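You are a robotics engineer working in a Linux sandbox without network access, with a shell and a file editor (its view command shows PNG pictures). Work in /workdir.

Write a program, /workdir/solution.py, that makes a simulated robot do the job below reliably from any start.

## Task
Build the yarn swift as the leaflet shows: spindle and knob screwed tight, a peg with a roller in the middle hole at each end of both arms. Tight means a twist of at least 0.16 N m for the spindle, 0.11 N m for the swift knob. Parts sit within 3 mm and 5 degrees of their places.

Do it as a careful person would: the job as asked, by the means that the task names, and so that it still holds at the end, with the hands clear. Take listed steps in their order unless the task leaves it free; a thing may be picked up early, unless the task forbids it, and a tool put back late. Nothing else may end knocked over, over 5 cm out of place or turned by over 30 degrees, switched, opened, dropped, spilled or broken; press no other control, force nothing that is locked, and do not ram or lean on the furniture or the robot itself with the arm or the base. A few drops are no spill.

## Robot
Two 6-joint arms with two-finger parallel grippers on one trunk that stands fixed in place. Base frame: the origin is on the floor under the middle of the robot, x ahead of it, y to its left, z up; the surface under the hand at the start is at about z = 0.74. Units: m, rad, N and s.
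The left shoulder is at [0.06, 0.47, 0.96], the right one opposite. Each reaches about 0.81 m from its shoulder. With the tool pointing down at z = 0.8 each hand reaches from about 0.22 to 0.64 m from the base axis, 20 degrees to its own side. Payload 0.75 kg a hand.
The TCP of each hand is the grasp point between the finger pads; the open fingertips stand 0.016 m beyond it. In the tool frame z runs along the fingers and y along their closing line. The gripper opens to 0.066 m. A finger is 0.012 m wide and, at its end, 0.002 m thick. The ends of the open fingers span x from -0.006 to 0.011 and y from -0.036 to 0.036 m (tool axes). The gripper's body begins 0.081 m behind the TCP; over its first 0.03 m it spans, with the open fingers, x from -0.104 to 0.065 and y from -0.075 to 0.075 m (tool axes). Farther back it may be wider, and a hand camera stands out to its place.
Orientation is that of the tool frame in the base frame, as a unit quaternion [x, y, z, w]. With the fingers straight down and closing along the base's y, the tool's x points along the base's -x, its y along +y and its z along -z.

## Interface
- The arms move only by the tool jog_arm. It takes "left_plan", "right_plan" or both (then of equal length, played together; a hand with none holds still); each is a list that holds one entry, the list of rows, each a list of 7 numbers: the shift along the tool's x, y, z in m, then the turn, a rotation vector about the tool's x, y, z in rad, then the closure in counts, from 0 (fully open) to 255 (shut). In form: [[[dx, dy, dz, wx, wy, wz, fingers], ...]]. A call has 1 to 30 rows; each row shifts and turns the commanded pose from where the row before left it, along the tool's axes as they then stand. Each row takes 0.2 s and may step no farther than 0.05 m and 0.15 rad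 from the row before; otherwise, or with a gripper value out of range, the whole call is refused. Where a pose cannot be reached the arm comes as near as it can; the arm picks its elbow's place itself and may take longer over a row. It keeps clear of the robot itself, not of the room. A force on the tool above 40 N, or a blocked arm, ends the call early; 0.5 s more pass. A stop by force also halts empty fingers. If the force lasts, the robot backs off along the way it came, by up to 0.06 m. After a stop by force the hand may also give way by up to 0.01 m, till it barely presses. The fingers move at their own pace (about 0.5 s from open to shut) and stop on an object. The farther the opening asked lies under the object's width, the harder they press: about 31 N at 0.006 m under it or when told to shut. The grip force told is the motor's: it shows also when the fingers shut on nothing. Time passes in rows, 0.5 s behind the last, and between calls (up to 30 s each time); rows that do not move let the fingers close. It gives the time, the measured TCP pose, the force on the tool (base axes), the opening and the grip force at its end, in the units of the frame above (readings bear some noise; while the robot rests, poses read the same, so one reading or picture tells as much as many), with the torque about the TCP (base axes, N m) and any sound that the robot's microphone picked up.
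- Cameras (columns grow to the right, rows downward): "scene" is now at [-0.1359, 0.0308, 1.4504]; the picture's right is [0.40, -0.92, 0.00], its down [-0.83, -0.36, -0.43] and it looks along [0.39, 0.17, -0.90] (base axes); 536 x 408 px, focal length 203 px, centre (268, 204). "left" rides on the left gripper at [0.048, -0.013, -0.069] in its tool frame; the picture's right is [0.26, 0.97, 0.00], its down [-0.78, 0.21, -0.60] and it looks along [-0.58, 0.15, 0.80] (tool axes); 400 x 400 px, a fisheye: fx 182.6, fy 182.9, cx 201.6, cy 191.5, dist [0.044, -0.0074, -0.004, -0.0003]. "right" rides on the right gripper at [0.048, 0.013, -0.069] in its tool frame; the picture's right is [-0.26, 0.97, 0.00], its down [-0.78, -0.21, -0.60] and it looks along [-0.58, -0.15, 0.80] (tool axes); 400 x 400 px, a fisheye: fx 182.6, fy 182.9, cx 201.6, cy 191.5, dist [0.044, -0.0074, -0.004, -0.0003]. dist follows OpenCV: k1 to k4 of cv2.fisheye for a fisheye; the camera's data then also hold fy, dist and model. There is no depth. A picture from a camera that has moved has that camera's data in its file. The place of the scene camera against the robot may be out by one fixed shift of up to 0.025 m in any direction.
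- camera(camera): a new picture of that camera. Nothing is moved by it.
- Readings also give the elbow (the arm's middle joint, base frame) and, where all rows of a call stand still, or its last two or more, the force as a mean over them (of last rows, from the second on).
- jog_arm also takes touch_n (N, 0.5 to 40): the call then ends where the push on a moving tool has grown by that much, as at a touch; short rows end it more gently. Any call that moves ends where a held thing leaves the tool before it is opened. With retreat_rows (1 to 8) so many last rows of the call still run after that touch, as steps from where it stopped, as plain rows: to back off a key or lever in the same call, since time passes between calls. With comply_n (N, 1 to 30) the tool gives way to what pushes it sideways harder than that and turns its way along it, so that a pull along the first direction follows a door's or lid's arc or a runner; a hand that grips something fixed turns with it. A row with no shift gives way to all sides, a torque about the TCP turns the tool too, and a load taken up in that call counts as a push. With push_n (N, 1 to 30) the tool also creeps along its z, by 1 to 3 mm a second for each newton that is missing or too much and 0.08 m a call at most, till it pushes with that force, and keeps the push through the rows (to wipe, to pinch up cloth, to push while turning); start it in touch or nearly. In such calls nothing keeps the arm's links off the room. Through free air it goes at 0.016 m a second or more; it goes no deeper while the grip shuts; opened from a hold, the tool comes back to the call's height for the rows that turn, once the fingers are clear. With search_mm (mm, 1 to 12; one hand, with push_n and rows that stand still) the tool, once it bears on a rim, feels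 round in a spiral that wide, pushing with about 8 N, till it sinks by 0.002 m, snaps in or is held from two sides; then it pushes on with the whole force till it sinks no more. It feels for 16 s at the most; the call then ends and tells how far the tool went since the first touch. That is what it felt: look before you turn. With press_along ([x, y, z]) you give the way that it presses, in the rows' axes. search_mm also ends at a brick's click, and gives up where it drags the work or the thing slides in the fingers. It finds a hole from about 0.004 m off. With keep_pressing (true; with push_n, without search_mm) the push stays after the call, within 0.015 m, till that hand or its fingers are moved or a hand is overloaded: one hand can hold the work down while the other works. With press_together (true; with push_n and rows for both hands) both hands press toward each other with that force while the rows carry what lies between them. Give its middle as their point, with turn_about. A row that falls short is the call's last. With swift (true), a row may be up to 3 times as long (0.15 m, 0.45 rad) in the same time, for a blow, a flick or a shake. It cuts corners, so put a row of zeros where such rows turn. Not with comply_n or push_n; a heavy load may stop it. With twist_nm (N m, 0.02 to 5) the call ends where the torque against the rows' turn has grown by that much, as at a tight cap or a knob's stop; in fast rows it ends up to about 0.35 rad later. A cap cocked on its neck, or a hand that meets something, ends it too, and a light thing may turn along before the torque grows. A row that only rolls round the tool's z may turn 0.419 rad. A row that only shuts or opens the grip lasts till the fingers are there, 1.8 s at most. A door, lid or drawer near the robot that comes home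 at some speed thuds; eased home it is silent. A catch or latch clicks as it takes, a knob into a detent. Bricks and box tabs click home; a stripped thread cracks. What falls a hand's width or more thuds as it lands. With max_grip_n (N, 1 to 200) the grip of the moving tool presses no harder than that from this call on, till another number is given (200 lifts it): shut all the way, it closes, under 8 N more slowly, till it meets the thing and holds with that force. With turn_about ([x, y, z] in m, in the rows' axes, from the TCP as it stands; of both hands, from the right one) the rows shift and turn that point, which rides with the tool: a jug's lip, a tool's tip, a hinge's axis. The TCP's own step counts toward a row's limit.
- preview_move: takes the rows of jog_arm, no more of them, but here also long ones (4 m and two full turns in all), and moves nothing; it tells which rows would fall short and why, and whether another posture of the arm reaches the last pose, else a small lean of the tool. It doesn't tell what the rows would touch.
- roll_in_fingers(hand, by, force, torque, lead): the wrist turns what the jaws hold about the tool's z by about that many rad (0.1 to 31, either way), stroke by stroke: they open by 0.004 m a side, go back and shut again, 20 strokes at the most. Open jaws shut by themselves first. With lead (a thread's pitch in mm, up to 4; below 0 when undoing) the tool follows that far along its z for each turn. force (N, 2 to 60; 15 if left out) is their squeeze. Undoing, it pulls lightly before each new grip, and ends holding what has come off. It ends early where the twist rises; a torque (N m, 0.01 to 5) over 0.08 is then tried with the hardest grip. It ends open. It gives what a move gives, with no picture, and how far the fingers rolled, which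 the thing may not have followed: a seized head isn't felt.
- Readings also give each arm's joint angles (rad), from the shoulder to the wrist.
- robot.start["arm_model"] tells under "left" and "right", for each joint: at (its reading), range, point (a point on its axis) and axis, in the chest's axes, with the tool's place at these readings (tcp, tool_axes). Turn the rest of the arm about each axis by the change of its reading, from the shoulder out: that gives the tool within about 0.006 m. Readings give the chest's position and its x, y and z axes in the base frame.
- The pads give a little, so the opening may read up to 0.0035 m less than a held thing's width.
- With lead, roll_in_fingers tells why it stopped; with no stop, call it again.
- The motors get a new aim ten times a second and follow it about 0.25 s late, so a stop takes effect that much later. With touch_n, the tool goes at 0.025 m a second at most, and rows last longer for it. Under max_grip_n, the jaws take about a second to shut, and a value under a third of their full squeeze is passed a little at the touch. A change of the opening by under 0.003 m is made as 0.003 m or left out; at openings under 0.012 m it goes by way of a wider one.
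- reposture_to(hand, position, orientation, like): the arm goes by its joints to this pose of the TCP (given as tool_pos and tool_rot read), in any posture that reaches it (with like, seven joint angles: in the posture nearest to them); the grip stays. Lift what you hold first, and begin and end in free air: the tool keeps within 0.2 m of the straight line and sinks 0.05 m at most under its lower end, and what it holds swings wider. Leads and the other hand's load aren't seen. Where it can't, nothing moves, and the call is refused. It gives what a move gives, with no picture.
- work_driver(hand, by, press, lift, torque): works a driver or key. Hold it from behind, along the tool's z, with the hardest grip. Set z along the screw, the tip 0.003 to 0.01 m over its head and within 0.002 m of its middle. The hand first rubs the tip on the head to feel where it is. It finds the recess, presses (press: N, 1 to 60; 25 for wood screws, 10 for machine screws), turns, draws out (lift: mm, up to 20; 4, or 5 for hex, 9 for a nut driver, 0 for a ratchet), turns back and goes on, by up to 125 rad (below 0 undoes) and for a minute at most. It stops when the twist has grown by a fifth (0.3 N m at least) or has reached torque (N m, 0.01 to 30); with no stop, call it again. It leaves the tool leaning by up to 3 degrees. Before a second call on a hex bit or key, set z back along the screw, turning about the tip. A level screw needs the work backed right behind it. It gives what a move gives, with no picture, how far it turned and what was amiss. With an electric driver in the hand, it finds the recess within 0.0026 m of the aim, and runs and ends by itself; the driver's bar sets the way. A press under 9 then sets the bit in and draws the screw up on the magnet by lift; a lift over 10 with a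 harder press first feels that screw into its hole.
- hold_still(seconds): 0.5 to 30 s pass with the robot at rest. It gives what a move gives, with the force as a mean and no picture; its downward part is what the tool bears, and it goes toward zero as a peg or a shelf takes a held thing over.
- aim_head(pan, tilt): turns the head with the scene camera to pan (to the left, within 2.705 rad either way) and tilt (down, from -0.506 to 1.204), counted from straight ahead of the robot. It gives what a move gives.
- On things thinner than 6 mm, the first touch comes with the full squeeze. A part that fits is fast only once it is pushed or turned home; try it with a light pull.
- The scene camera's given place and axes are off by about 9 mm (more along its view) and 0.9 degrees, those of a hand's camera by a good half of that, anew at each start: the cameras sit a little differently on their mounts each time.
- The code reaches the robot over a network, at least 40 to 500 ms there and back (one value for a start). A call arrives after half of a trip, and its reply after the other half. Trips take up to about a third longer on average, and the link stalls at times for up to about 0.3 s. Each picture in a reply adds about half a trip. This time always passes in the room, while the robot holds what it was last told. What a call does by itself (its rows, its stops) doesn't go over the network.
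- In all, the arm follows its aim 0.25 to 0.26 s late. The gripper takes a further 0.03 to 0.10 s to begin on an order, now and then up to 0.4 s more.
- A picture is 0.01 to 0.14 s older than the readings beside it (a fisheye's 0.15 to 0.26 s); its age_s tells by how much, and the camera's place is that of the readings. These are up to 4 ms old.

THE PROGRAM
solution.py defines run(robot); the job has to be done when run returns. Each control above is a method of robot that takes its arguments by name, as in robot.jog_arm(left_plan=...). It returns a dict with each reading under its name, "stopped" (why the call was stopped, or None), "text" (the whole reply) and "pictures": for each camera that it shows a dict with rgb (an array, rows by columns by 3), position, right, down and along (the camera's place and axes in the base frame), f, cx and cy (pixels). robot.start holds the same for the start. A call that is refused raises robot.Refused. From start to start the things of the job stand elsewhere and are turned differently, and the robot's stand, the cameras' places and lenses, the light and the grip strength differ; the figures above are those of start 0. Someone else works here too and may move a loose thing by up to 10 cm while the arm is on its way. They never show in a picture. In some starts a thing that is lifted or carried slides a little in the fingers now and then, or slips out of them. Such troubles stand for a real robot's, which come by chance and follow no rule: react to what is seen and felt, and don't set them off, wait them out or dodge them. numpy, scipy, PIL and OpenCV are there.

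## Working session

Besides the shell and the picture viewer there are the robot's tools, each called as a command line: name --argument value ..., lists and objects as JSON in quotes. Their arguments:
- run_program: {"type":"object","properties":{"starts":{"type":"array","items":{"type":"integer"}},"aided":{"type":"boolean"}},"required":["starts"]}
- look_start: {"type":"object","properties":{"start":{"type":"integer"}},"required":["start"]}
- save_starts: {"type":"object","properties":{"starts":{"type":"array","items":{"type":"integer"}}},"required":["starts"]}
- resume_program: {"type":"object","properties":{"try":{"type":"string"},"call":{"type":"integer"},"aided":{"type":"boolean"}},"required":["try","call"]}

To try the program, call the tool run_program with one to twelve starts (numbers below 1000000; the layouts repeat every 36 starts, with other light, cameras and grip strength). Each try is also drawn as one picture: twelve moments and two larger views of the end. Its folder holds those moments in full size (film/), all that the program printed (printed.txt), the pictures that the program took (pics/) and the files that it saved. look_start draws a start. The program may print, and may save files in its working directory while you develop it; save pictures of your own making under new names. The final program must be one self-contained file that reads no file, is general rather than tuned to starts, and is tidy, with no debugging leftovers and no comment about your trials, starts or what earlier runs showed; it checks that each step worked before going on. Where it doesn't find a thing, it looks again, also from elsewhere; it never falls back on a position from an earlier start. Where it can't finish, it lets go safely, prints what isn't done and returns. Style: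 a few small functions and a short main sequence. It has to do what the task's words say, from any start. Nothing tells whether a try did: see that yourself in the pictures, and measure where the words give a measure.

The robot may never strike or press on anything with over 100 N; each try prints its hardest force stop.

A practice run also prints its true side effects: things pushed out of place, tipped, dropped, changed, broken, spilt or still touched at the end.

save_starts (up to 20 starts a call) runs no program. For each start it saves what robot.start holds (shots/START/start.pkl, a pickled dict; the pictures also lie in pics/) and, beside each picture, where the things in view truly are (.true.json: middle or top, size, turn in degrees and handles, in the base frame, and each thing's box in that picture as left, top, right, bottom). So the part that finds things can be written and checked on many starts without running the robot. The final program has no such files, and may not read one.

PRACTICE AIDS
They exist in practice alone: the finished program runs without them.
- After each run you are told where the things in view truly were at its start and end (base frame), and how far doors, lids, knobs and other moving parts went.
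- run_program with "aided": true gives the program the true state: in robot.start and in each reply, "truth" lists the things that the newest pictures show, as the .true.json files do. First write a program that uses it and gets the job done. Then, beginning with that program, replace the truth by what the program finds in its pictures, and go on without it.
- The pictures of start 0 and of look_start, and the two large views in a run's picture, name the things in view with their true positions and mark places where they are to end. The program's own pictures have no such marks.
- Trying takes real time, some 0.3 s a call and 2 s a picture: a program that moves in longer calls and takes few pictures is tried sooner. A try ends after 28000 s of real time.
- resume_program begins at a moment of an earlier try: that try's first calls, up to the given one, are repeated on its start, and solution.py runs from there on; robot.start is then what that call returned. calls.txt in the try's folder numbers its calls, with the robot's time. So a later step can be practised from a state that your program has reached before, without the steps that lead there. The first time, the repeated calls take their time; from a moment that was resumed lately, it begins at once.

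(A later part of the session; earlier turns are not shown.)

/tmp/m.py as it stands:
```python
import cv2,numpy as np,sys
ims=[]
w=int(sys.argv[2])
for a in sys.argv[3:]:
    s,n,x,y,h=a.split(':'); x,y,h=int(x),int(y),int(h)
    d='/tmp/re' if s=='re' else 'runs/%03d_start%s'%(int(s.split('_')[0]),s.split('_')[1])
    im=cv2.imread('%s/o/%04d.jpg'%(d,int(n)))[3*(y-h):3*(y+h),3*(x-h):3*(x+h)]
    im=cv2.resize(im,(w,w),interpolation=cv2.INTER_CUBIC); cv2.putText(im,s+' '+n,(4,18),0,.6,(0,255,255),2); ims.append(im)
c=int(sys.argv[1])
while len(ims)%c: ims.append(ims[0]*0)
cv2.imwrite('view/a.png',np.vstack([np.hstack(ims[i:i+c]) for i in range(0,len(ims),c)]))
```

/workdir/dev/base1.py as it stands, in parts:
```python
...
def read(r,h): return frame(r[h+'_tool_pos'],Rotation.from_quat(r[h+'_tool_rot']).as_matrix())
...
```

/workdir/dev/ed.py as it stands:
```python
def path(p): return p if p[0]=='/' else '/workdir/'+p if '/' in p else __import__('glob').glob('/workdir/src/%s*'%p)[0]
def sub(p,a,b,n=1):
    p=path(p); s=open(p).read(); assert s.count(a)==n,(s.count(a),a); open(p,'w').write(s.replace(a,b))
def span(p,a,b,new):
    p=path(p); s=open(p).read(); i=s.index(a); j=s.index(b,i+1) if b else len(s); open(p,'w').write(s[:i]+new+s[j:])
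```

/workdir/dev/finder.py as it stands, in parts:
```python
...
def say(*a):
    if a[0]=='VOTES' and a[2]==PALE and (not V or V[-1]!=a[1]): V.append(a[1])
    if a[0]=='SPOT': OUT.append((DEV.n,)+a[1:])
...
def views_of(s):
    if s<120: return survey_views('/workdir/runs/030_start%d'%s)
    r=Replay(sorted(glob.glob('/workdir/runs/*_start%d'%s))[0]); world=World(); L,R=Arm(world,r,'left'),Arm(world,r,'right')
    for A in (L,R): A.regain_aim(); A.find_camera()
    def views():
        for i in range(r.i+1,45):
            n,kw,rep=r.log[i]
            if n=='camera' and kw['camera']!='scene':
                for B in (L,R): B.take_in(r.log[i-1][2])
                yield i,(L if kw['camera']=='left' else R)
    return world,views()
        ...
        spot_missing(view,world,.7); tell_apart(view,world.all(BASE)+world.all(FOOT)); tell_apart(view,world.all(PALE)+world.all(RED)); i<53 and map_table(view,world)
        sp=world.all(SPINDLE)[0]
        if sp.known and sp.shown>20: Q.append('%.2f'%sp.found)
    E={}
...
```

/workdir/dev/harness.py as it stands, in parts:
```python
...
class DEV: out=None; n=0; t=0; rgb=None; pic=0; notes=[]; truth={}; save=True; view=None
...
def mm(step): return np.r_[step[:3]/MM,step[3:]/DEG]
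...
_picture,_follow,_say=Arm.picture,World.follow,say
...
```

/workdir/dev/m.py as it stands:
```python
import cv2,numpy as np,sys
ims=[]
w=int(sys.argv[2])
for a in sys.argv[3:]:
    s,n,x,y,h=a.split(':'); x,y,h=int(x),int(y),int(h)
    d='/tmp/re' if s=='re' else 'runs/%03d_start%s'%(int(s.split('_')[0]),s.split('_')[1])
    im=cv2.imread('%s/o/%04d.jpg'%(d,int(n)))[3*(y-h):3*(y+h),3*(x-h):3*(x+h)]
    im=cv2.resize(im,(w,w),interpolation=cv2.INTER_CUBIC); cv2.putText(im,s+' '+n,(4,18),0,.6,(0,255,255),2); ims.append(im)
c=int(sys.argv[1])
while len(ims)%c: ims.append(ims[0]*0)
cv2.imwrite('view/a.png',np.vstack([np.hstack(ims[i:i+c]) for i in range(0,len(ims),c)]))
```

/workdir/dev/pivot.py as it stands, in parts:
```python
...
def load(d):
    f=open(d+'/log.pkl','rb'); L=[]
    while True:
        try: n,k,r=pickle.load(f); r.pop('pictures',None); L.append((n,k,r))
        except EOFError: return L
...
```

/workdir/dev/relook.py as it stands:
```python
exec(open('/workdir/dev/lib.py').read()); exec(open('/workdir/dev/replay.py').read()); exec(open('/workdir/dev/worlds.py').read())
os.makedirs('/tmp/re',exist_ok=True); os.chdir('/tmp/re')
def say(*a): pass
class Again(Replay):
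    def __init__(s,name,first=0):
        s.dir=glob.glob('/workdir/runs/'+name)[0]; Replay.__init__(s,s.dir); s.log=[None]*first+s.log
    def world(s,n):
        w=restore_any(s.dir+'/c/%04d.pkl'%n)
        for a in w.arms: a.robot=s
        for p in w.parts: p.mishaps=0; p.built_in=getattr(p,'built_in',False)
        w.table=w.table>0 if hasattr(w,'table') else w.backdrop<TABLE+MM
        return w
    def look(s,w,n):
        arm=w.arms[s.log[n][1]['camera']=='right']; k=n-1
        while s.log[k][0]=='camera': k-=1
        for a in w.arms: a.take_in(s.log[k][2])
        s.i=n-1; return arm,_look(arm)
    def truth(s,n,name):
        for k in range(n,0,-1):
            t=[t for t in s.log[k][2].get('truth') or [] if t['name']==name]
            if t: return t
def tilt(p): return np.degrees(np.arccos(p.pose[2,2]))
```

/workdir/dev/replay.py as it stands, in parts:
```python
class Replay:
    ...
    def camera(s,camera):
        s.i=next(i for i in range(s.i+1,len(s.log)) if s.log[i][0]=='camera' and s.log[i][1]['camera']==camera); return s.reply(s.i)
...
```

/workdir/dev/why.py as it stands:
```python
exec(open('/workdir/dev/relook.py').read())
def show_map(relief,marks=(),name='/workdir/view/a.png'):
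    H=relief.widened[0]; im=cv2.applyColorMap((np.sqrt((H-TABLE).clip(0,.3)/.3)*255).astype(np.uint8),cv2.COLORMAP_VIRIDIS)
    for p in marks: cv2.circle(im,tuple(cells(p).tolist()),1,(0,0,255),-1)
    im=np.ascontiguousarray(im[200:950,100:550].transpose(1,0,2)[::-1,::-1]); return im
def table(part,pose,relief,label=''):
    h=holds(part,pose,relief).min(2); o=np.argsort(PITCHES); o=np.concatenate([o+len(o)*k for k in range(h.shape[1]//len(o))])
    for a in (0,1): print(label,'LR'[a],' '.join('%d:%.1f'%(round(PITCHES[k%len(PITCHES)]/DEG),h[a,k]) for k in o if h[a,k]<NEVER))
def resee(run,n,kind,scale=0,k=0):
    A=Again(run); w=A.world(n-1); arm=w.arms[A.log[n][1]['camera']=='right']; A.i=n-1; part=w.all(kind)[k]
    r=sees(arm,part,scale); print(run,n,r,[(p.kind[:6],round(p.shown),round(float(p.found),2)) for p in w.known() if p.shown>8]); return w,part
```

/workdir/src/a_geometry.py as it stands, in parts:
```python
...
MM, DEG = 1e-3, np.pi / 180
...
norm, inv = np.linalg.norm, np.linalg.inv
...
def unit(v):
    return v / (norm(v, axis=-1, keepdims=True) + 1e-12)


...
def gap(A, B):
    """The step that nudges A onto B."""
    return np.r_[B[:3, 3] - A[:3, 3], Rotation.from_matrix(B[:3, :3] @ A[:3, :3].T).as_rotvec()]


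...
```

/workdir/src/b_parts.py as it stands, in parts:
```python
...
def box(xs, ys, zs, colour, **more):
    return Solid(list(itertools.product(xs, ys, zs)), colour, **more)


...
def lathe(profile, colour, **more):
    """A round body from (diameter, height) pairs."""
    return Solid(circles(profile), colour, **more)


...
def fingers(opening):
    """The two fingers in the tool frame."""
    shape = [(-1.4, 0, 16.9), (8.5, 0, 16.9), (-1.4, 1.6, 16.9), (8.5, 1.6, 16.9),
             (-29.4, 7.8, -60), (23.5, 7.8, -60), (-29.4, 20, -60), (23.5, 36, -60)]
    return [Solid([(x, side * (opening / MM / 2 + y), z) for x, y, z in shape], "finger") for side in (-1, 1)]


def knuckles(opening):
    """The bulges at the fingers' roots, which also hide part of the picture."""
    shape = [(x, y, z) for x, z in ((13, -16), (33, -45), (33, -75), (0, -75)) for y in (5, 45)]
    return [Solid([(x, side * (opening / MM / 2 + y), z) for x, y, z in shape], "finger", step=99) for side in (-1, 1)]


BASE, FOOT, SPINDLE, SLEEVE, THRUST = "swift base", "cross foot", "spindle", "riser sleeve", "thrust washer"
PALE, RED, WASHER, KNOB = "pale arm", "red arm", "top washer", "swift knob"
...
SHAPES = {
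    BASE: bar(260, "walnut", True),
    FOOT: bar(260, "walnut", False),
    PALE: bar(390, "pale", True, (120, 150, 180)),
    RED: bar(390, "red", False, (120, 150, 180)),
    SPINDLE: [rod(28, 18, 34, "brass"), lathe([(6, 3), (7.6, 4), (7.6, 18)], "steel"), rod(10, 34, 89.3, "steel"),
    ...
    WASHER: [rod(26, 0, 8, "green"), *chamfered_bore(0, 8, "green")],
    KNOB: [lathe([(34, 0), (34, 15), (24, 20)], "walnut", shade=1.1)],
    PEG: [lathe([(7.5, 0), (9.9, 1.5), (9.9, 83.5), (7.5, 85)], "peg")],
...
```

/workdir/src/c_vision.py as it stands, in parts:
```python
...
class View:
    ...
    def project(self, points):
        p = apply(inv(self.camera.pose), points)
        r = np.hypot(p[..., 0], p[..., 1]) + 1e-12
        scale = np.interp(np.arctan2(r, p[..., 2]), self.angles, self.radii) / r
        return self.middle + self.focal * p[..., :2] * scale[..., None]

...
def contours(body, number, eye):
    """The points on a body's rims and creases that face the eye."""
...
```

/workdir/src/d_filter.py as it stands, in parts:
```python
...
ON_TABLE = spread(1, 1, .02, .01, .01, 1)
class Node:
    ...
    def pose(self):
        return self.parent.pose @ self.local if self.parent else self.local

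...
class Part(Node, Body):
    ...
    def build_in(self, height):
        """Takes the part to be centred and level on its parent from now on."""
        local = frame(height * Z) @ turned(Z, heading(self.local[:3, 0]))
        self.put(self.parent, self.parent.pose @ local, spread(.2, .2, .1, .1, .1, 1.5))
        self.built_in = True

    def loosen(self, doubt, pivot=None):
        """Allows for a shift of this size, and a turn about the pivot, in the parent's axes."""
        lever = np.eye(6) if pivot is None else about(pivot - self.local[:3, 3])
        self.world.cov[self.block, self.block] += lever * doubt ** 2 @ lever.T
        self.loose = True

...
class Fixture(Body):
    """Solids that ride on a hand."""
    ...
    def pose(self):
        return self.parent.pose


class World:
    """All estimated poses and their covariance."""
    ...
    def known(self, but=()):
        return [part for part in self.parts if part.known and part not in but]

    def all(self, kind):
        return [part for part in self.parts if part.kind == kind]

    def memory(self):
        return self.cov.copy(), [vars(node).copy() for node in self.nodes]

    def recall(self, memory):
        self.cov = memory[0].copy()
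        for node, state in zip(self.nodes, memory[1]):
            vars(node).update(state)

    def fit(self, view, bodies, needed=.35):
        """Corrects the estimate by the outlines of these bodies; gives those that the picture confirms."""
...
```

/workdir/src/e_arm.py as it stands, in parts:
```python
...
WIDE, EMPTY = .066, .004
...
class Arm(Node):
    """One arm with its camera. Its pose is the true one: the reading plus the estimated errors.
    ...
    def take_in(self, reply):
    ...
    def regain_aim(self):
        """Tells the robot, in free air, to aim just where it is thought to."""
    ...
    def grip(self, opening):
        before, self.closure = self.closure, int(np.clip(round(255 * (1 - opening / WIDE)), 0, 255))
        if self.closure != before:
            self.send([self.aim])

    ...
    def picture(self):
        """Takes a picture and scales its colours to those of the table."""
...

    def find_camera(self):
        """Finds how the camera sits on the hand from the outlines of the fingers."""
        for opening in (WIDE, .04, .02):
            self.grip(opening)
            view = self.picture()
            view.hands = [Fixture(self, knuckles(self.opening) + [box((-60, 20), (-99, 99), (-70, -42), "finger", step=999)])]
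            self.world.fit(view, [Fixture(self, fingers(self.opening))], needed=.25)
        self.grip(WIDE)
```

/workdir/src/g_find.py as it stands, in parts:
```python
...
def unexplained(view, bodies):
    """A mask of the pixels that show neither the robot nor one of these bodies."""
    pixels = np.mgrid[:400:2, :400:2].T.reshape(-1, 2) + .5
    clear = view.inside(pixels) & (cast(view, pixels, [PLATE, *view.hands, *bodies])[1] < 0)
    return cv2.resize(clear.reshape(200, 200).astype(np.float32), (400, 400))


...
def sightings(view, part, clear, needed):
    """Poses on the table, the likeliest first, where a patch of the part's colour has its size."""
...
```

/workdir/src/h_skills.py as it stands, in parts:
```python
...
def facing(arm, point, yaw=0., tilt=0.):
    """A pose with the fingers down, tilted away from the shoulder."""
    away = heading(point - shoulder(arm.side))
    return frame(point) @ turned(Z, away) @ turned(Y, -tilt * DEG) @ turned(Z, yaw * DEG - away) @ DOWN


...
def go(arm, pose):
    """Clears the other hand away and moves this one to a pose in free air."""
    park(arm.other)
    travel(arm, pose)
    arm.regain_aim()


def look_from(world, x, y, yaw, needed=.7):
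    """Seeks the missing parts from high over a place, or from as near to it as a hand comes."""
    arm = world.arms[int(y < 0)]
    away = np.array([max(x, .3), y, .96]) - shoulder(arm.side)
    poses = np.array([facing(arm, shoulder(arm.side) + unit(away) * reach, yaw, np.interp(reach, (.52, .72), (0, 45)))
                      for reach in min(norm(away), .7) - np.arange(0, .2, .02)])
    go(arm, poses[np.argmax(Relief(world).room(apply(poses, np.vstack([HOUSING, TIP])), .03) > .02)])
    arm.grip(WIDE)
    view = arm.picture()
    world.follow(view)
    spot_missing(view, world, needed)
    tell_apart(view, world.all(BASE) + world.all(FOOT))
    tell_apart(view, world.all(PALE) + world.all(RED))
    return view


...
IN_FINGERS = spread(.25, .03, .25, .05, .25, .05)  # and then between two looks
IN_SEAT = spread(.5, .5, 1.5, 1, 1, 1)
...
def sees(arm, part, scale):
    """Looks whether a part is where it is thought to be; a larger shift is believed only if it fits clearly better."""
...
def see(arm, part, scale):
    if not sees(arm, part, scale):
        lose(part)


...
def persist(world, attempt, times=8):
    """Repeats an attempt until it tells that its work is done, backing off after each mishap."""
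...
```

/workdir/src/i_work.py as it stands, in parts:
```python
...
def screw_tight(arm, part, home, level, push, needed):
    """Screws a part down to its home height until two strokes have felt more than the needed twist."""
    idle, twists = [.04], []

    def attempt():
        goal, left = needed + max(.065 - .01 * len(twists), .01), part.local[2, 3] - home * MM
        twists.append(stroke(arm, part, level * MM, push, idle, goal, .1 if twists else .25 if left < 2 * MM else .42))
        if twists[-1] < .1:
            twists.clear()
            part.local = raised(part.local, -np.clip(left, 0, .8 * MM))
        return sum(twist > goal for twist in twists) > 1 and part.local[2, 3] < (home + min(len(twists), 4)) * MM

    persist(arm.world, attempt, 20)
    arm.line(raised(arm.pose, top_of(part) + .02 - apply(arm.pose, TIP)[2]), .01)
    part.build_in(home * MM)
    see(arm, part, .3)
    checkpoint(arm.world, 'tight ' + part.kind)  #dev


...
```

```bash
cd /workdir && H=24 W=170 dev/l 51 1018 375 402 "approach\|VOTES\|camera\|jog_arm\|SPOT"; grep -h "SPOT\|VOTES.*pale" runs/051_start1018/log.txt | grep -v "roller\|peg\|thrust" | awk '/VOTES/{k=$4 $5; if(k==l)next; l=k} {print}' | head -20 | cut -c1-130; python3 dev/m.py 3 500 051_1018:381:200:170:100 051_1023:780:200:150:70 051_1023:793:200:150:70 051_1018:17:200:200:200 051_1018:21:200:200:200 051_1018:38:200:200:200
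```

```text
[378 790] SEEN foot:57/0.95 base:16/1.00 pale:52/0.79 red:21/0.65 thrust:119/0.91 washer:9/0.70 roller:12/0.99 roller:73/0.73 roller:139/0.73
[381 796] SEEN base:20/0.95 pale:63/0.79 red:21/1.00 thrust:99/0.92 roller:57/0.75 roller:70/0.76
[382 798] at grasp [0.4 -0.7 8.2]
[383 799] at grasp [0.2 -0.6 3.8]
[384 800] at grasp [-0.9 -0.6 -0.3]
[385 802] GRIP thrust washer 0.0
[385 802] TROUBLE the thrust washer is not where it was thought to be
[387 805] MISSING ['thrust washer']
[390 813] SEEN foot:13/1.00 base:48/0.97 thrust:78/0.18 washer:23/0.97 knob:46/1.00 peg:21/1.00 roller:99/0.84 block:151/1.00 peg:20/1.00 peg:21/0.99 roller:110/0.85 peg:
[390 813] route thrust washer 1.358 stop 0 right pitch 28.0 width 44.0
[393 820] SEEN thrust:113/1.00 knob:68/0.96 roller:59/0.72 roller:79/0.78
[396 826] SEEN thrust:111/0.98 knob:77/1.00 roller:45/0.54
[397 828] at grasp [0.6 -1.1 8.7]
[398 829] at grasp [0.6 -0.2 3.7]
[399 830] at grasp [-0.5 0.7 0.4]
[400 832] GRIP thrust washer 0.0
[400 832] TROUBLE the thrust washer is not where it was thought to be
[402 835] MISSING ['thrust washer']
[17 24] VOTES [0, 0] pale arm
[21 41] SPOT pale arm [0.72, 0.65, 0.61] 681.644 0.975 [391. 495. 750.] [0.99, 0.86] True
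[21 41] VOTES [38, 0] pale arm
[25 56] SPOT cross foot [0.41, 0.34, 0.29] 169.983 0.977 [435. 352. 750.] [1.0, 0.99] True
[25 56] SPOT riser sleeve [0.58, 0.2] 53.028 0.909 [319. 239. 750.] [0.99, 0.83] True
[25 56] VOTES [73, 0] pale arm
[27 64] VOTES [96, 0] pale arm
[29 72] VOTES [125, 0] pale arm
[31 79] SPOT cross foot [0.81, 0.73, 0.67] 260.396 0.878 [427. 144. 750.] [1.0, 0.99] True
[31 79] SPOT top washer [0.77, 0.01] 28.806 0.841 [435. -71. 744.] [0.98, 1.0] True
[33 87] VOTES [143, 0] pale arm
[40 109] SPOT spindle [] 21.693 0.87 [575. -50. 798.] None <<run_path>.Part object at 0x7fed37d8f980>
[40 109] VOTES [147, 0] pale arm
[44 120] VOTES [159, 0] pale arm
[46 123] VOTES [170, 0] pale arm
[50 134] VOTES [175, 0] pale arm
[61 162] VOTES [208, 0] pale arm
[63 168] VOTES [248, 0] pale arm
[65 174] VOTES [274, 0] pale arm
[67 178] SPOT red arm [0.64, 0.62, 0.59] 368.173 0.914 [458. 661. 750.] [0.98, 0.92] True[ WARN:0@0.025] global loadsave.cpp:275 findDecoder imread_('runs/051_start1018/o/0017.jpg'): can't open/read file: check file path/integrity
Traceback (most recent call last):
  File "/workdir/dev/m.py", line 7, in <module>
    im=cv2.imread('%s/o/%04d.jpg'%(d,int(n)))[3*(y-h):3*(y+h),3*(x-h):3*(x+h)]
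       ~~~~~~~~~~~~~~~~~~~~~~~~~~~~~~~~~~~~~~^^^^^^^^^^^^^^^^^^^^^^^^^^^^^^^^^
TypeError: 'NoneType' object is not subscriptable
```

```bash
cd /workdir && ls runs/051_start1018/o | head -12 | tr '\n' ' '; python3 dev/m.py 3 500 051_1018:381:200:170:130 051_1023:780:200:150:70 051_1023:793:200:150:70 051_1018:10:200:200:130 051_1018:14:200:200:130 051_1018:21:200:200:200; cat > /tmp/cam.py <<'E'
exec(open('/workdir/dev/why.py').read())
for run in sys.argv[1:]:
    A=Again(run); w0=World(); arms=[Arm(w0,A,n) for n in('left','right')]
    cs=sorted(int(os.path.basename(f)[:4]) for f in glob.glob(A.dir+'/c/*.pkl'))
    print(run)
    for n in (16,43,150,380,cs[-1]):
        n=min(cs,key=lambda c:abs(c-n)); w=A.world(n)
        print('  ',n,*[(mm(gap(a0.camera.local,a.camera.local)).round(1).tolist(),(np.sqrt(np.diag(w.cov)[a.camera.block][:3])/MM).round(1).tolist()) for a0,a in zip(arms,w.arms)])
E
python3 /tmp/cam.py 051_start1018 051_start1023 051_start1033
```

```text
0002.jpg 0004.jpg 0006.jpg 0009.jpg 0011.jpg 0013.jpg 0019.jpg 0021.jpg 0023.jpg 0025.jpg 0027.jpg 0029.jpg 051_start1018
   16 ([-3.0, -0.2, -1.0, 0.3, -0.0, -0.0], [0.3, 0.4, 0.3]) ([7.1, 8.9, -4.9, -0.1, 0.0, 0.0], [0.5, 0.5, 0.5])
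   43 ([-3.0, -0.1, -1.1, 0.3, -0.0, -0.0], [0.2, 0.3, 0.2]) ([6.7, 9.2, -4.2, 0.0, -0.1, 0.4], [0.4, 0.4, 0.5])
   150 ([-2.9, 0.1, -1.3, 0.5, -0.1, 0.0], [0.1, 0.2, 0.2]) ([5.5, 9.1, -3.1, -0.0, -0.2, 1.0], [0.3, 0.3, 0.5])
   380 ([-2.8, 0.1, -1.4, 0.5, -0.1, 0.0], [0.1, 0.1, 0.2]) ([4.4, 8.8, -1.6, -0.1, -0.1, 1.3], [0.3, 0.3, 0.4])
   485 ([-2.8, 0.1, -1.4, 0.5, -0.1, 0.0], [0.1, 0.1, 0.2]) ([2.7, 8.3, 0.3, -0.1, -0.1, 2.0], [0.2, 0.3, 0.4])
051_start1023
   16 ([-7.5, 1.7, 6.9, 0.3, 0.2, -0.3], [0.2, 0.3, 0.2]) ([3.0, -0.6, -7.4, 0.1, 0.2, 0.1], [0.3, 0.4, 0.3])
   43 ([-7.6, 1.9, 6.8, 0.4, 0.3, -0.3], [0.1, 0.2, 0.2]) ([2.8, -0.4, -7.5, 0.2, 0.4, 0.2], [0.2, 0.3, 0.3])
   150 ([-7.6, 1.8, 6.5, 0.4, 0.4, -0.3], [0.1, 0.1, 0.2]) ([2.8, -0.4, -7.5, 0.2, 0.4, 0.2], [0.2, 0.3, 0.3])
   380 ([-7.5, 1.9, 6.4, 0.4, 0.4, -0.3], [0.1, 0.1, 0.2]) ([2.9, -0.3, -7.5, 0.2, 0.3, 0.2], [0.2, 0.3, 0.3])
   1330 ([-7.5, 1.9, 6.3, 0.5, 0.4, -0.3], [0.1, 0.1, 0.1]) ([3.1, -0.3, -8.2, 0.1, 0.4, 0.2], [0.1, 0.2, 0.2])
051_start1033
   16 ([1.4, 2.5, -0.9, 0.2, -0.0, -0.4], [0.3, 0.4, 0.3]) ([3.2, 6.0, -7.7, 0.1, 0.1, -0.1], [0.3, 0.4, 0.3])
   43 ([1.2, 2.5, -1.0, 0.2, 0.2, -0.4], [0.2, 0.2, 0.2]) ([3.0, 6.1, -7.8, 0.1, 0.2, -0.0], [0.2, 0.3, 0.3])
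   151 ([1.3, 2.5, -1.2, 0.3, 0.1, -0.4], [0.1, 0.2, 0.2]) ([3.1, 6.0, -7.8, 0.1, 0.2, -0.0], [0.2, 0.3, 0.3])
   380 ([1.4, 2.5, -1.3, 0.2, 0.1, -0.4], [0.1, 0.1, 0.2]) ([3.1, 6.0, -7.8, 0.1, 0.2, -0.0], [0.2, 0.3, 0.3])
   1256 ([1.7, 2.4, -1.4, 0.2, -0.1, -0.3], [0.1, 0.1, 0.1]) ([3.1, 6.2, -8.1, 0.1, 0.2, 0.0], [0.1, 0.2, 0.2])[ WARN:0@0.027] global loadsave.cpp:275 findDecoder imread_('runs/051_start1018/o/0010.jpg'): can't open/read file: check file path/integrity
Traceback (most recent call last):
  File "/workdir/dev/m.py", line 7, in <module>
    im=cv2.imread('%s/o/%04d.jpg'%(d,int(n)))[3*(y-h):3*(y+h),3*(x-h):3*(x+h)]
       ~~~~~~~~~~~~~~~~~~~~~~~~~~~~~~~~~~~~~~^^^^^^^^^^^^^^^^^^^^^^^^^^^^^^^^^
TypeError: 'NoneType' object is not subscriptable
```

```bash
cd /workdir && python3 dev/m.py 3 560 051_1018:9:200:200:130 051_1018:11:200:200:130 051_1018:13:200:200:130 051_1018:381:200:170:130 051_1023:793:200:150:70 051_1018:21:200:200:200
```

```text
(no output)
```

View /workdir/view/a.png

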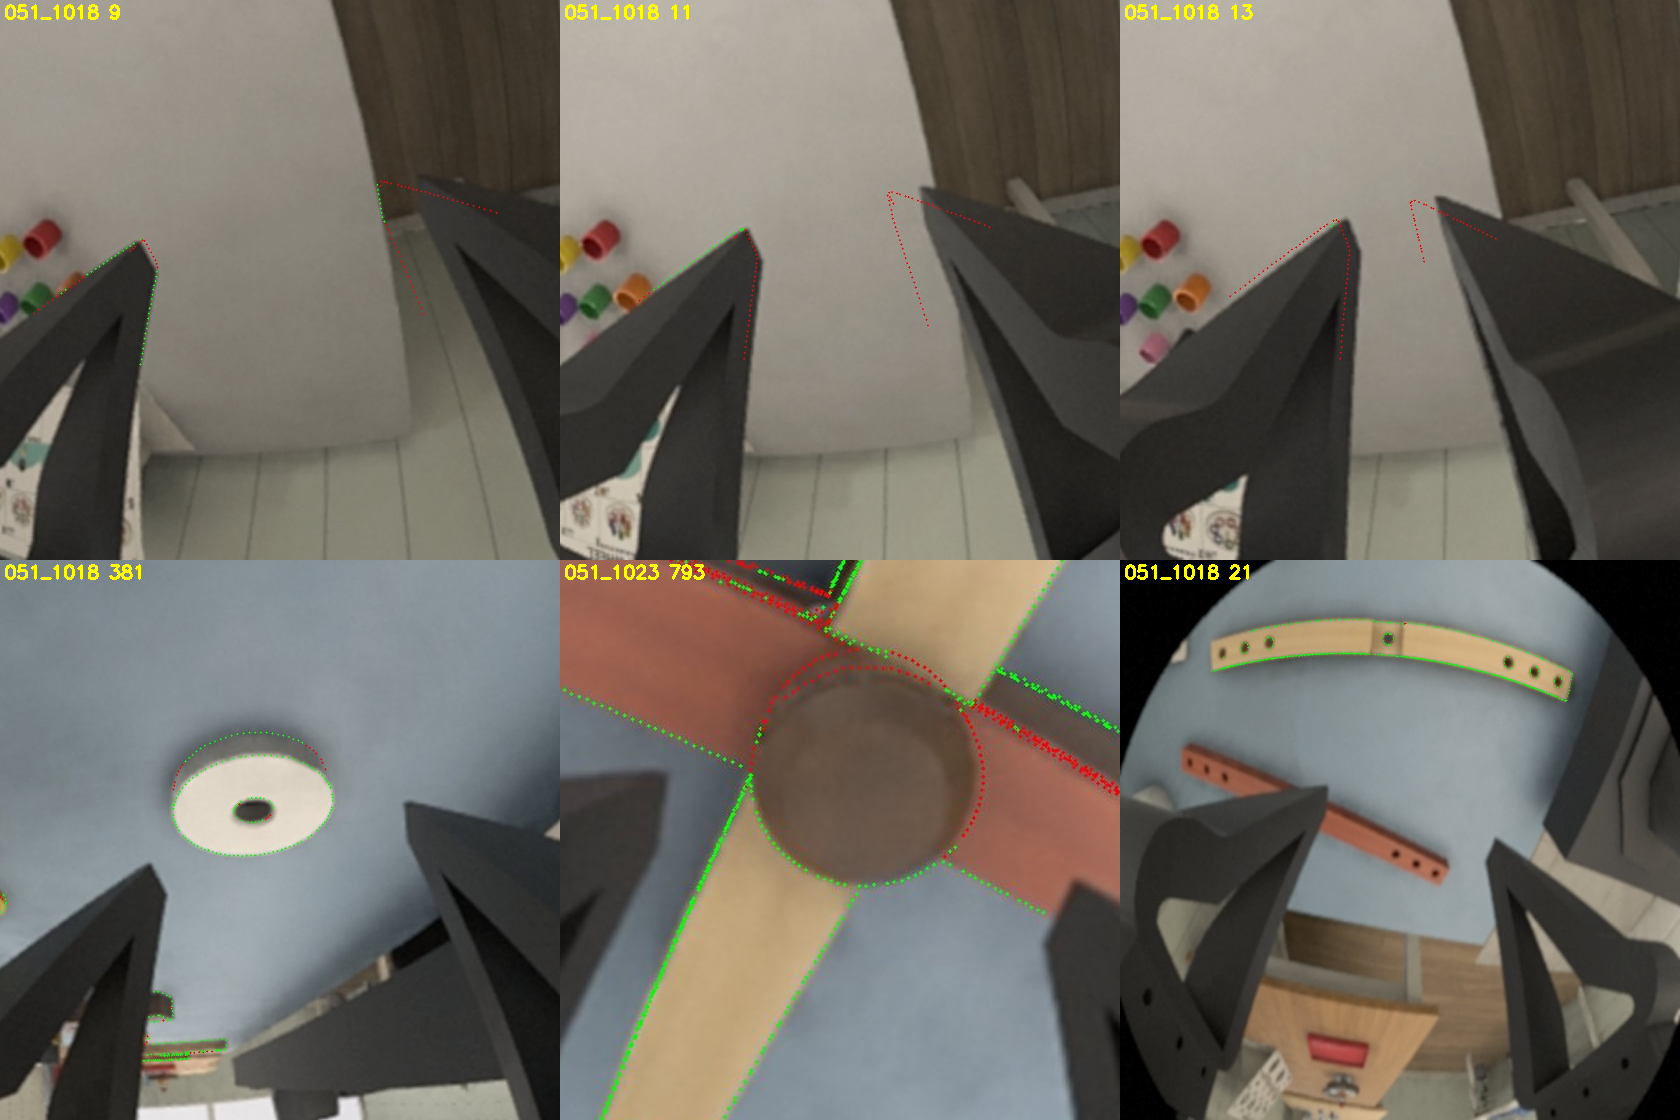

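```bash
cd /workdir && for f in runs/04[2-9]_start*/log.txt; do awk '/CHECKPOINT tight swift/{print l} /\] SEEN/{l=$0}' $f | grep -o "knob:[0-9/.]*" | cut -d/ -f2; done | sort | tr '\n' ' '; echo; for f in runs/04[2-9]_start*/log.txt; do awk '/CHECKPOINT tight spin/{print l} /\] SEEN/{l=$0}' $f | grep -o "spindle:[0-9/.]*" | cut -d/ -f2; done | sort | tr '\n' ' '; cat > /tmp/k.py <<'E'
exec(open('/workdir/dev/why.py').read())
out=[]
for run in ['049_start314','049_start317','049_start293','051_start1033']:
    A=Again(run); best=[]
    ns=[int(l[1:].split()[0]) for l in open(A.dir+'/log.txt') if 'knob:' in l and int(l.split('knob:')[1].split('/')[0])>60]
    for n in sorted(set(ns)):
        try: w=A.world(n-1)
        except Exception: continue
        k=w.all(KNOB)[0]; arm=w.arms[A.log[n][1]['camera']=='right']
        if not k.known or k.parent in w.arms: continue
        d=arm.camera.pose[:3,3]-k.centre
        best.append((norm(d)/np.hypot(*unit(d)[:2])**2,n,bool(k.parent)))
    for on in (False,True):
        c=[b for b in best if b[2]==on]
        if not c: continue
        _,n,_=min(c); w=A.world(n-1); arm,_=A.look(w,n); v=arm.view; k=w.all(KNOB)[0]
        c=v.project(k.centre); h=int(v.focal[0]*.032/norm(arm.camera.pose[:3,3]-k.centre)); s=200/h
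        M=np.array([[s,0,200-c[0]*s],[0,s,200-c[1]*s]])
        im=cv2.warpAffine(((DEV.rgb/255.)**.6*255).astype(np.uint8)[...,::-1],M,(400,400),flags=cv2.INTER_CUBIC)
        for p in v.project(contours(k,0,arm.camera.pose[:3,3])['point'])[::3]: cv2.circle(im,tuple(((p-c)*s+200).round().astype(int).tolist()),1,(0,255,0),-1)
        out.append(im)
while len(out)%4: out.append(out[0]*0)
cv2.imwrite('/workdir/view/a.png',np.vstack([np.hstack(out[i:i+4]) for i in range(0,len(out),4)]))
E
timeout 500 python3 /tmp/k.py
```

```text
0.40 0.52 0.52 0.54 0.55 0.57 0.57 0.58 0.58 0.58 0.59 0.59 0.59 0.60 0.60 0.62 0.62 0.62 0.62 0.64 0.65 0.66 0.66 0.66 0.67 0.67 0.67 0.68 0.70 0.70 0.71 0.71 0.73 0.74 0.77 
0.75 0.77 0.77 0.77 0.79 0.80 0.81 0.83 0.84 0.85 0.85 0.86 0.87 0.88 0.88 0.89 0.90 0.91 0.91 0.91 0.91 0.91 0.92 0.93 0.94 0.95 0.95 0.95 0.95 0.96 0.97 0.98 0.98 0.99 0.99 1.00 1.01 1.07 
```

View /workdir/view/a.png

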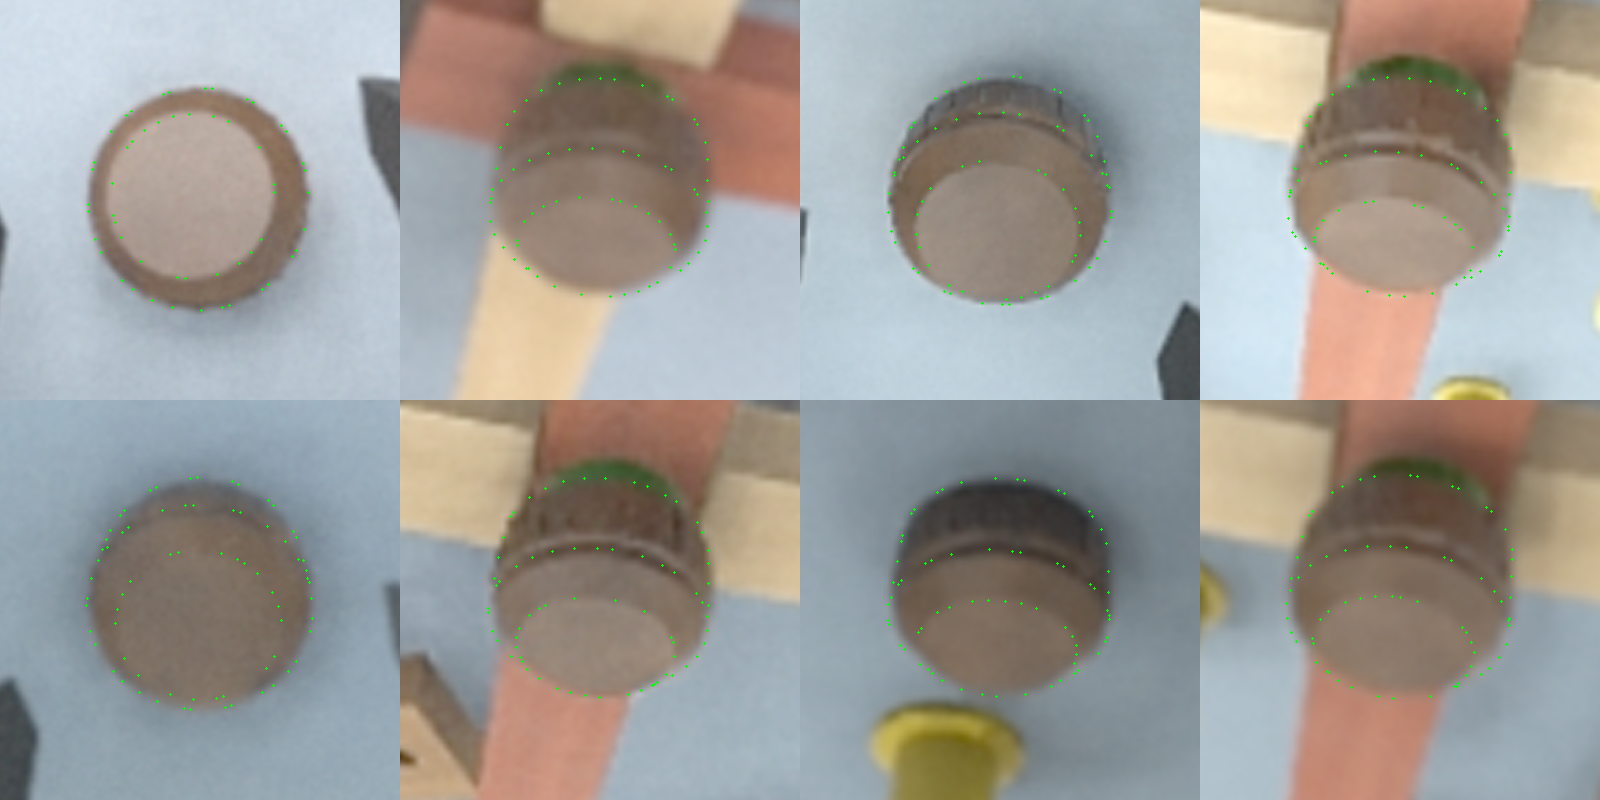

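```bash
cd /workdir && cat > /tmp/k2.py <<'E'
exec(open('/workdir/dev/why.py').read())
DEV.save=False
C=[[(34,0),(34,15),(24,20)],[(34,0),(34,12.5),(32.5,15),(25,20)],[(33.4,0),(33.4,12.5),(32,15),(25,20)],[(32.5,0),(33.6,1),(33.6,12),(31.5,15),(24.5,20)],[(33,0),(33,12),(31,15.5),(24.5,20)]]
R={}
for run in ['051_start1023','051_start1033','049_start314','049_start317','049_start293','049_start290','049_start291','047_start166']:
    A=Again(run)
    ns=sorted(set(int(l[1:].split()[0]) for l in open(A.dir+'/log.txt') if 'knob:' in l and int(l.split('knob:')[1].split('/')[0])>70))
    t=[int(l[1:].split()[0]) for l in open(A.dir+'/log.txt') if 'tight swift' in l][0]; ns=[n for n in ns if n<=t]
    for lab,n in [('final',t),('stroke',ns[-3]),('table',ns[0]),('table',ns[1]),('held',ns[-12])]:
        row=[]
        for c in C:
            SHAPES[KNOB][:]=[lathe(c,'walnut',shade=1.1)]
            w=A.world(n-1); k=w.all(KNOB)[0]
            k.loosen(IN_FINGERS if k.parent in w.arms else .3*IN_SEAT*(not k.built_in) if k.parent else ON_TABLE)
            A.look(w,n); row.append(k.found)
        R.setdefault(lab,[]).append(row)
np.set_printoptions(precision=2)
for k,v in R.items(): print(k,np.mean(v,0),np.min(v,0))
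E
cat > /tmp/c2.py <<'E'
exec(open('/workdir/dev/why.py').read())
DEV.save=False
seen=set()
for d in sorted(glob.glob('/workdir/runs/0[3-5]*_start*'))[::-1]:
    s=d.split('start')[-1]
    if s in seen or not os.path.exists(d+'/log.pkl'): continue
    f=open(d+'/log.pkl','rb')
    try: log=[pickle.load(f) for _ in range(16)]
    except EOFError: continue
    if log[0][2]['t']>0: continue
    seen.add(s); A=Again.__new__(Again); A.log=log; A.start=log[0][2]; out=[]
    for name in('left','right'):
        ns=[i for i,l in enumerate(log) if l[0]=='camera' and l[1]['camera']==name][:3]; res=[]
        for order in (ns,ns[::-1]):
            w=World(); arms={n:Arm(w,A,n) for n in('left','right')}; a=arms[name]; m0=a.camera.local; F=[]
            for n in order:
                a.take_in(log[n-1][2]); A.i=n-1; view=_picture(a)
                view.hands=[Fixture(a,knuckles(a.opening)+[box((-60,20),(-99,99),(-70,-42),"finger",step=999)])]
                t=Fixture(a,fingers(a.opening)); w.fit(view,[t],needed=.25); F.append(t.found)
            res.append((gap(m0,a.camera.local)[:3]/MM,F))
        out.append((name,res))
        if norm(res[0][0]-res[1][0])>.8 or min(res[1][1])<.75: print(s,name,*[(r[0].round(1).tolist(),np.round(r[1],2).tolist()) for r in res],flush=True)
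print(len(seen))
E
(timeout 560 python3 /tmp/k2.py > /tmp/f1 2>&1 & timeout 560 python3 /tmp/c2.py > /tmp/f2 2>&1; wait); tail -8 /tmp/f1; tail -30 /tmp/f2
```

```text
Traceback (most recent call last):
  File "/tmp/k2.py", line 9, in <module>
    for lab,n in [('final',t),('stroke',ns[-3]),('table',ns[0]),('table',ns[1]),('held',ns[-12])]:
                                                                                        ~~^^^^^
IndexError: list index out of range
1018 right ([7.1, 8.9, -5.0], [0.41, 0.21, 0.0]) ([0.1, 1.7, 9.1], [0.95, 0.76, 0.57])
312 right ([-6.5, 0.2, 9.1], [0.79, 0.73, 0.65]) ([-6.5, 0.1, 9.2], [0.66, 0.73, 0.8])
257 right ([-2.9, -1.1, -0.2], [0.74, 0.88, 0.95]) ([-2.9, -1.1, -0.2], [0.95, 0.88, 0.74])
166 right ([-3.4, -0.4, 5.6], [0.77, 0.81, 0.78]) ([-3.4, -0.4, 5.8], [0.71, 0.82, 0.78])
214 left ([8.2, -2.3, -3.8], [0.91, 0.85, 0.72]) ([7.4, -1.3, -5.0], [0.57, 0.74, 0.87])
163 right ([0.0, 5.1, 0.4], [0.76, 0.72, 0.91]) ([0.0, 5.1, 0.4], [0.89, 0.71, 0.76])
144 right ([3.9, -2.8, 3.4], [0.95, 0.94, 0.71]) ([3.9, -2.8, 3.4], [0.71, 0.94, 0.95])
121 left ([1.8, 4.4, -6.6], [0.8, 0.64, 0.58]) ([1.9, 4.4, -6.6], [0.6, 0.64, 0.79])
122 left ([0.5, 5.2, -2.7], [0.91, 0.75, 0.91]) ([0.4, 5.2, -2.7], [0.91, 0.74, 0.91])
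9 right ([-6.1, 1.2, 6.1], [0.69, 0.76, 0.88]) ([-6.1, 1.2, 6.1], [0.88, 0.75, 0.69])
119 left ([3.9, 1.3, 1.1], [0.81, 0.68]) ([2.3, 3.4, 6.8], [0.74, 0.36])
117 right ([-0.6, 6.9, 1.2], [0.74, 0.77, 0.87]) ([-0.6, 6.8, 1.1], [0.88, 0.75, 0.73])
116 left ([11.2, -7.7, -5.5], [0.74, 0.93]) ([11.2, -7.5, -5.4], [0.94, 0.74])
116 right ([-0.4, -2.5, 5.2], [0.87, 0.86, 0.67]) ([-0.7, -3.2, 6.0], [0.74, 0.61, 0.87])
115 right ([-3.6, -7.2, 1.5], [0.67, 0.64, 0.81]) ([-3.6, -7.0, 1.4], [0.82, 0.63, 0.68])
114 right ([-2.5, -5.3, 1.7], [0.61, 0.73, 0.62]) ([-2.5, -5.3, 1.7], [0.62, 0.73, 0.63])
113 right ([-7.1, 5.9, 4.6], [0.77, 0.6, 0.07]) ([-7.1, 5.8, 4.6], [0.14, 0.59, 0.77])
112 right ([-1.9, 3.1, 3.5], [1.0, 0.51, 0.37]) ([-1.9, 3.1, 3.6], [0.41, 0.52, 1.0])
111 right ([-7.0, -5.1, 3.9], [0.73, 0.71, 0.57]) ([-6.9, -5.1, 3.8], [0.55, 0.71, 0.73])
110 right ([-3.6, -2.3, 6.9], [0.57, 0.63, 0.69]) ([-3.6, -2.3, 6.9], [0.69, 0.63, 0.57])
109 left ([-2.7, -5.3, -4.9], [0.93, 0.76]) ([-3.3, -4.2, -2.7], [0.84, 0.69])
109 right ([2.6, -5.1, 6.5], [0.71, 0.8, 0.93]) ([2.5, -5.1, 6.5], [0.93, 0.8, 0.71])
108 right ([7.6, 1.2, -3.9], [0.82, 0.82, 0.57]) ([7.7, 0.7, -3.8], [0.68, 0.84, 0.82])
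84
```

```bash
cd /workdir && python3 - <<'E'
exec(open('dev/ed.py').read())
span('e_','    def find_camera',None,'''    def find_camera(self):
        """Finds how the camera sits on the hand from the outlines of the fingers; tells if they fit."""
        looks = []
        for opening in (.02, .04, WIDE):
            self.grip(opening)
            view = self.picture()
            view.hands = [Fixture(self, knuckles(self.opening) + [box((-60, 20), (-99, 99), (-70, -42), "finger", step=999)])]
            looks.append((view, Fixture(self, fingers(self.opening))))
        before = self.world.memory()
        for view, tips in looks:
            self.world.fit(view, [tips], needed=.25)
        say('CAMERA', self.name, [round(float(tips.found), 2) for _, tips in looks])  #dev
        fits = np.median([tips.found for _, tips in looks]) > .55
        if not fits:
            self.world.recall(before)
        return fits


''')
sub('h_','''def look_from(''','''def calibrate(arm):
    """Finds the hand's camera, if need be with the fingers before other backgrounds."""
    def attempt():
        arm.regain_aim()
        if arm.find_camera():
            return True
        go(arm, facing(arm, np.array([.38, .15 + .35 * arm.side, .97]), arm.world.random.uniform(-90, 90)))

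    persist(arm.world, attempt)


def look_from(''')
sub('j_','''        arm.regain_aim()
        arm.find_camera()
''','''        calibrate(arm)
''')
sub('i_','''    part.build_in(home * MM)
    see(arm, part, .3)
''','''    part.build_in(home * MM)
    sees(arm, part, .3)
''')
sub('/tmp/k2.py',"ns[-12]","ns[3]")
sub('dev/finder.py',"for A in (L,R): A.regain_aim(); A.find_camera()","""for A in (L,R):
        ns=[i for i,l in enumerate(r.log[:16]) if l[0]=='camera' and l[1]['camera']==A.name][:3]
        for n in sorted(ns,key=lambda n:r.log[n-1][2][A.name+'_grip_width']):
            A.take_in(r.log[n-1][2]); r.i=n-1; view=_picture(A)
            view.hands=[Fixture(A,knuckles(A.opening)+[box((-60,20),(-99,99),(-70,-42),"finger",step=999)])]; world.fit(view,[Fixture(A,fingers(A.opening))],needed=.25)
        r.i=max(ns)""")
E
(timeout 560 python3 /tmp/k2.py > /tmp/f1 2>&1 & K=red timeout 560 python3 dev/finder.py 1018 > /tmp/f2 2>&1; wait); tail -8 /tmp/f1; tail -30 /tmp/f2; python3 dev/m.py 3 500 051_1018:19:200:200:200 051_1018:23:200:200:200 051_1018:25:200:200:200 051_1018:61:200:200:200 051_1018:63:200:200:200 051_1018:65:200:200:200
```

```text
final [0.61 0.66 0.59 0.58 0.51] [0.46 0.59 0.51 0.52 0.45]
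stroke [0.67 0.68 0.65 0.65 0.58] [0.64 0.64 0.62 0.61 0.52]
table [0.91 0.95 0.93 0.93 0.86] [0.57 0.77 0.75 0.78 0.64]
held [0.86 0.88 0.77 0.77 0.69] [0.7  0.71 0.62 0.66 0.54]
Traceback (most recent call last):
  File "/workdir/dev/finder.py", line 27, in <module>
    world,views=views_of(s); OUT.clear(); V=[]; t0=time.process_time(); Q=[]
                ~~~~~~~~^^^
  File "/workdir/dev/finder.py", line 12, in views_of
    r=Replay(sorted(glob.glob('/workdir/runs/*_start%d'%s))[0]); world=World(); L,R=Arm(world,r,'left'),Arm(world,r,'right')
  File "<string>", line 3, in __init__
  File "/workdir/dev/cam.py", line 29, in readlog
    with open(d+'/log.pkl','rb') as f:
         ~~~~^^^^^^^^^^^^^^^^^^^
FileNotFoundError: [Errno 2] No such file or directory: '/workdir/runs/050_start1018/log.pkl'
```

```bash
cd /workdir && python3 - <<'E'
exec(open('dev/ed.py').read())
sub('b_',"[(34, 0), (34, 15), (24, 20)]","[(34, 0), (34, 12.5), (32.5, 15), (25, 20)]")
sub('dev/finder.py',"sorted(glob.glob('/workdir/runs/*_start%d'%s))[0]","os.path.dirname(sorted(glob.glob('/workdir/runs/*_start%d/log.pkl'%s))[0])")
sub('dev/finder.py',"        sp=world.all(SPINDLE)[0]\n        if sp.known","        if os.environ.get('V'): print(i,A.table_colour.round(),[(len(sightings(view,p,unexplained(view,[o for o in world.known(but=[p]) if not o.missing]),.4)),DEV.scores) for p in world.parts if os.environ['V'] in p.kind])\n        sp=world.all(SPINDLE)[0]\n        if sp.known")
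E
V=red K=red timeout 560 python3 dev/finder.py 1018 | cut -c1-150
```

```text
17 [126. 140. 144.] [(0, [0.16, 0.16, 0.15])]
19 [115. 127. 128.] [(0, [0.18, 0.17, 0.17])]
21 [119. 131. 134.] [(0, [0.34, 0.33, 0.3])]
23 [119. 131. 133.] [(0, [0.37, 0.36, 0.3])]
25 [123. 136. 140.] [(0, [0.25, 0.24, 0.23])]
27 [102. 113. 116.] [(0, [0.07, 0.07, 0.07])]
29 [112. 125. 128.] [(0, [0.06, 0.06, 0.06])]
31 [114. 126. 129.] [(0, [0.19, 0.18, 0.15])]
33 [112. 125. 128.] [(0, [])]
36 [ 94. 104. 109.] [(0, [0.15, 0.14, 0.14])]
38 [105. 117. 122.] [(0, [0.09, 0.08, 0.08])]
40 [116. 127. 132.] [(0, [])]
42 [ 91. 100. 105.] [(0, [])]
44 [109. 120. 125.] [(0, [])]
== 1018 cpu 45 missing red knob | odd | false | votes 0,0 39,0 71,0 96,0 126,0 143,0 | spindle 0 0.96 0.93 0.92
```

View /workdir/view/a.png

```text
The path /workdir/view/a.png does not exist. Please provide a valid path.
```

```bash
cd /workdir && ls -la view | head -5; python3 dev/m.py 3 500 051_1018:19:200:200:200 051_1018:23:200:200:200 051_1018:25:200:200:200 051_1018:38:200:200:200 051_1018:40:200:200:200 051_1018:65:200:200:200; ls -la view/a.png; V=knob K=knob timeout 560 python3 dev/finder.py 1018 | cut -c1-150 | tail -9
```

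```text
total 15548
drwxr-xr-x  2 agent agent    4096 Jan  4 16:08 .
drwxr-xr-x 10 agent agent    4096 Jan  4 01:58 ..
-rw-r--r--  1 agent agent 3815536 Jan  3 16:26 all0.png
-rw-r--r--  1 agent agent 3647467 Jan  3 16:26 all1.png
-rw-r--r-- 1 agent agent 1699878 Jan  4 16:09 view/a.png
29 [112. 125. 128.] [(2, [0.69, 0.59])]
31 [114. 126. 129.] [(0, [0.27, 0.23])]
33 [112. 125. 128.] [(0, [0.09, 0.06])]
36 [ 94. 104. 109.] [(0, [0.18, 0.11])]
38 [105. 117. 122.] [(1, [0.72, 0.33])]
40 [116. 127. 132.] [(1, [0.81, 0.17])]
42 [ 91. 100. 105.] [(0, [0.34, 0.27])]
44 [109. 120. 125.] [(0, [0.05, 0.05])]
== 1018 cpu 38 missing red knob | odd | false | votes 0,0 39,0 71,0 96,0 126,0 143,0 | spindle 0 0.96 0.93 0.92
```

View /workdir/view/a.png

```text
The path /workdir/view/a.png does not exist. Please provide a valid path.
```

```bash
cd /workdir && ls -la view/a.png; cp view/a.png view/b1.png; ls -la view/b1.png; ls view | wc -l
```

```text
8ls: cannot access 'view/a.png': No such file or directory
cp: cannot stat 'view/a.png': No such file or directory
ls: cannot access 'view/b1.png': No such file or directory
```

```bash
cd /workdir && sed -i "s#cv2.imwrite('view/a.png',#import time; name='view/m%d.png'%(time.time()%1e5); print(name)\ncv2.imwrite(name,#" dev/m.py && python3 dev/m.py 3 500 051_1018:19:200:200:200 051_1018:23:200:200:200 051_1018:25:200:200:200 051_1018:61:200:200:200 051_1018:63:200:200:200 051_1018:65:200:200:200; ls view src
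```

```text
view/m79123.png
src:
a_geometry.py
b_parts.py
c_vision.py
d_filter.py
e_arm.py
f_plan.py
g_find.py
h_skills.py
i_work.py
j_main.py

view:
all0.png
all1.png
all2.png
b.png
left.png
m79123.png
map0.png
map1.png
right.png
```

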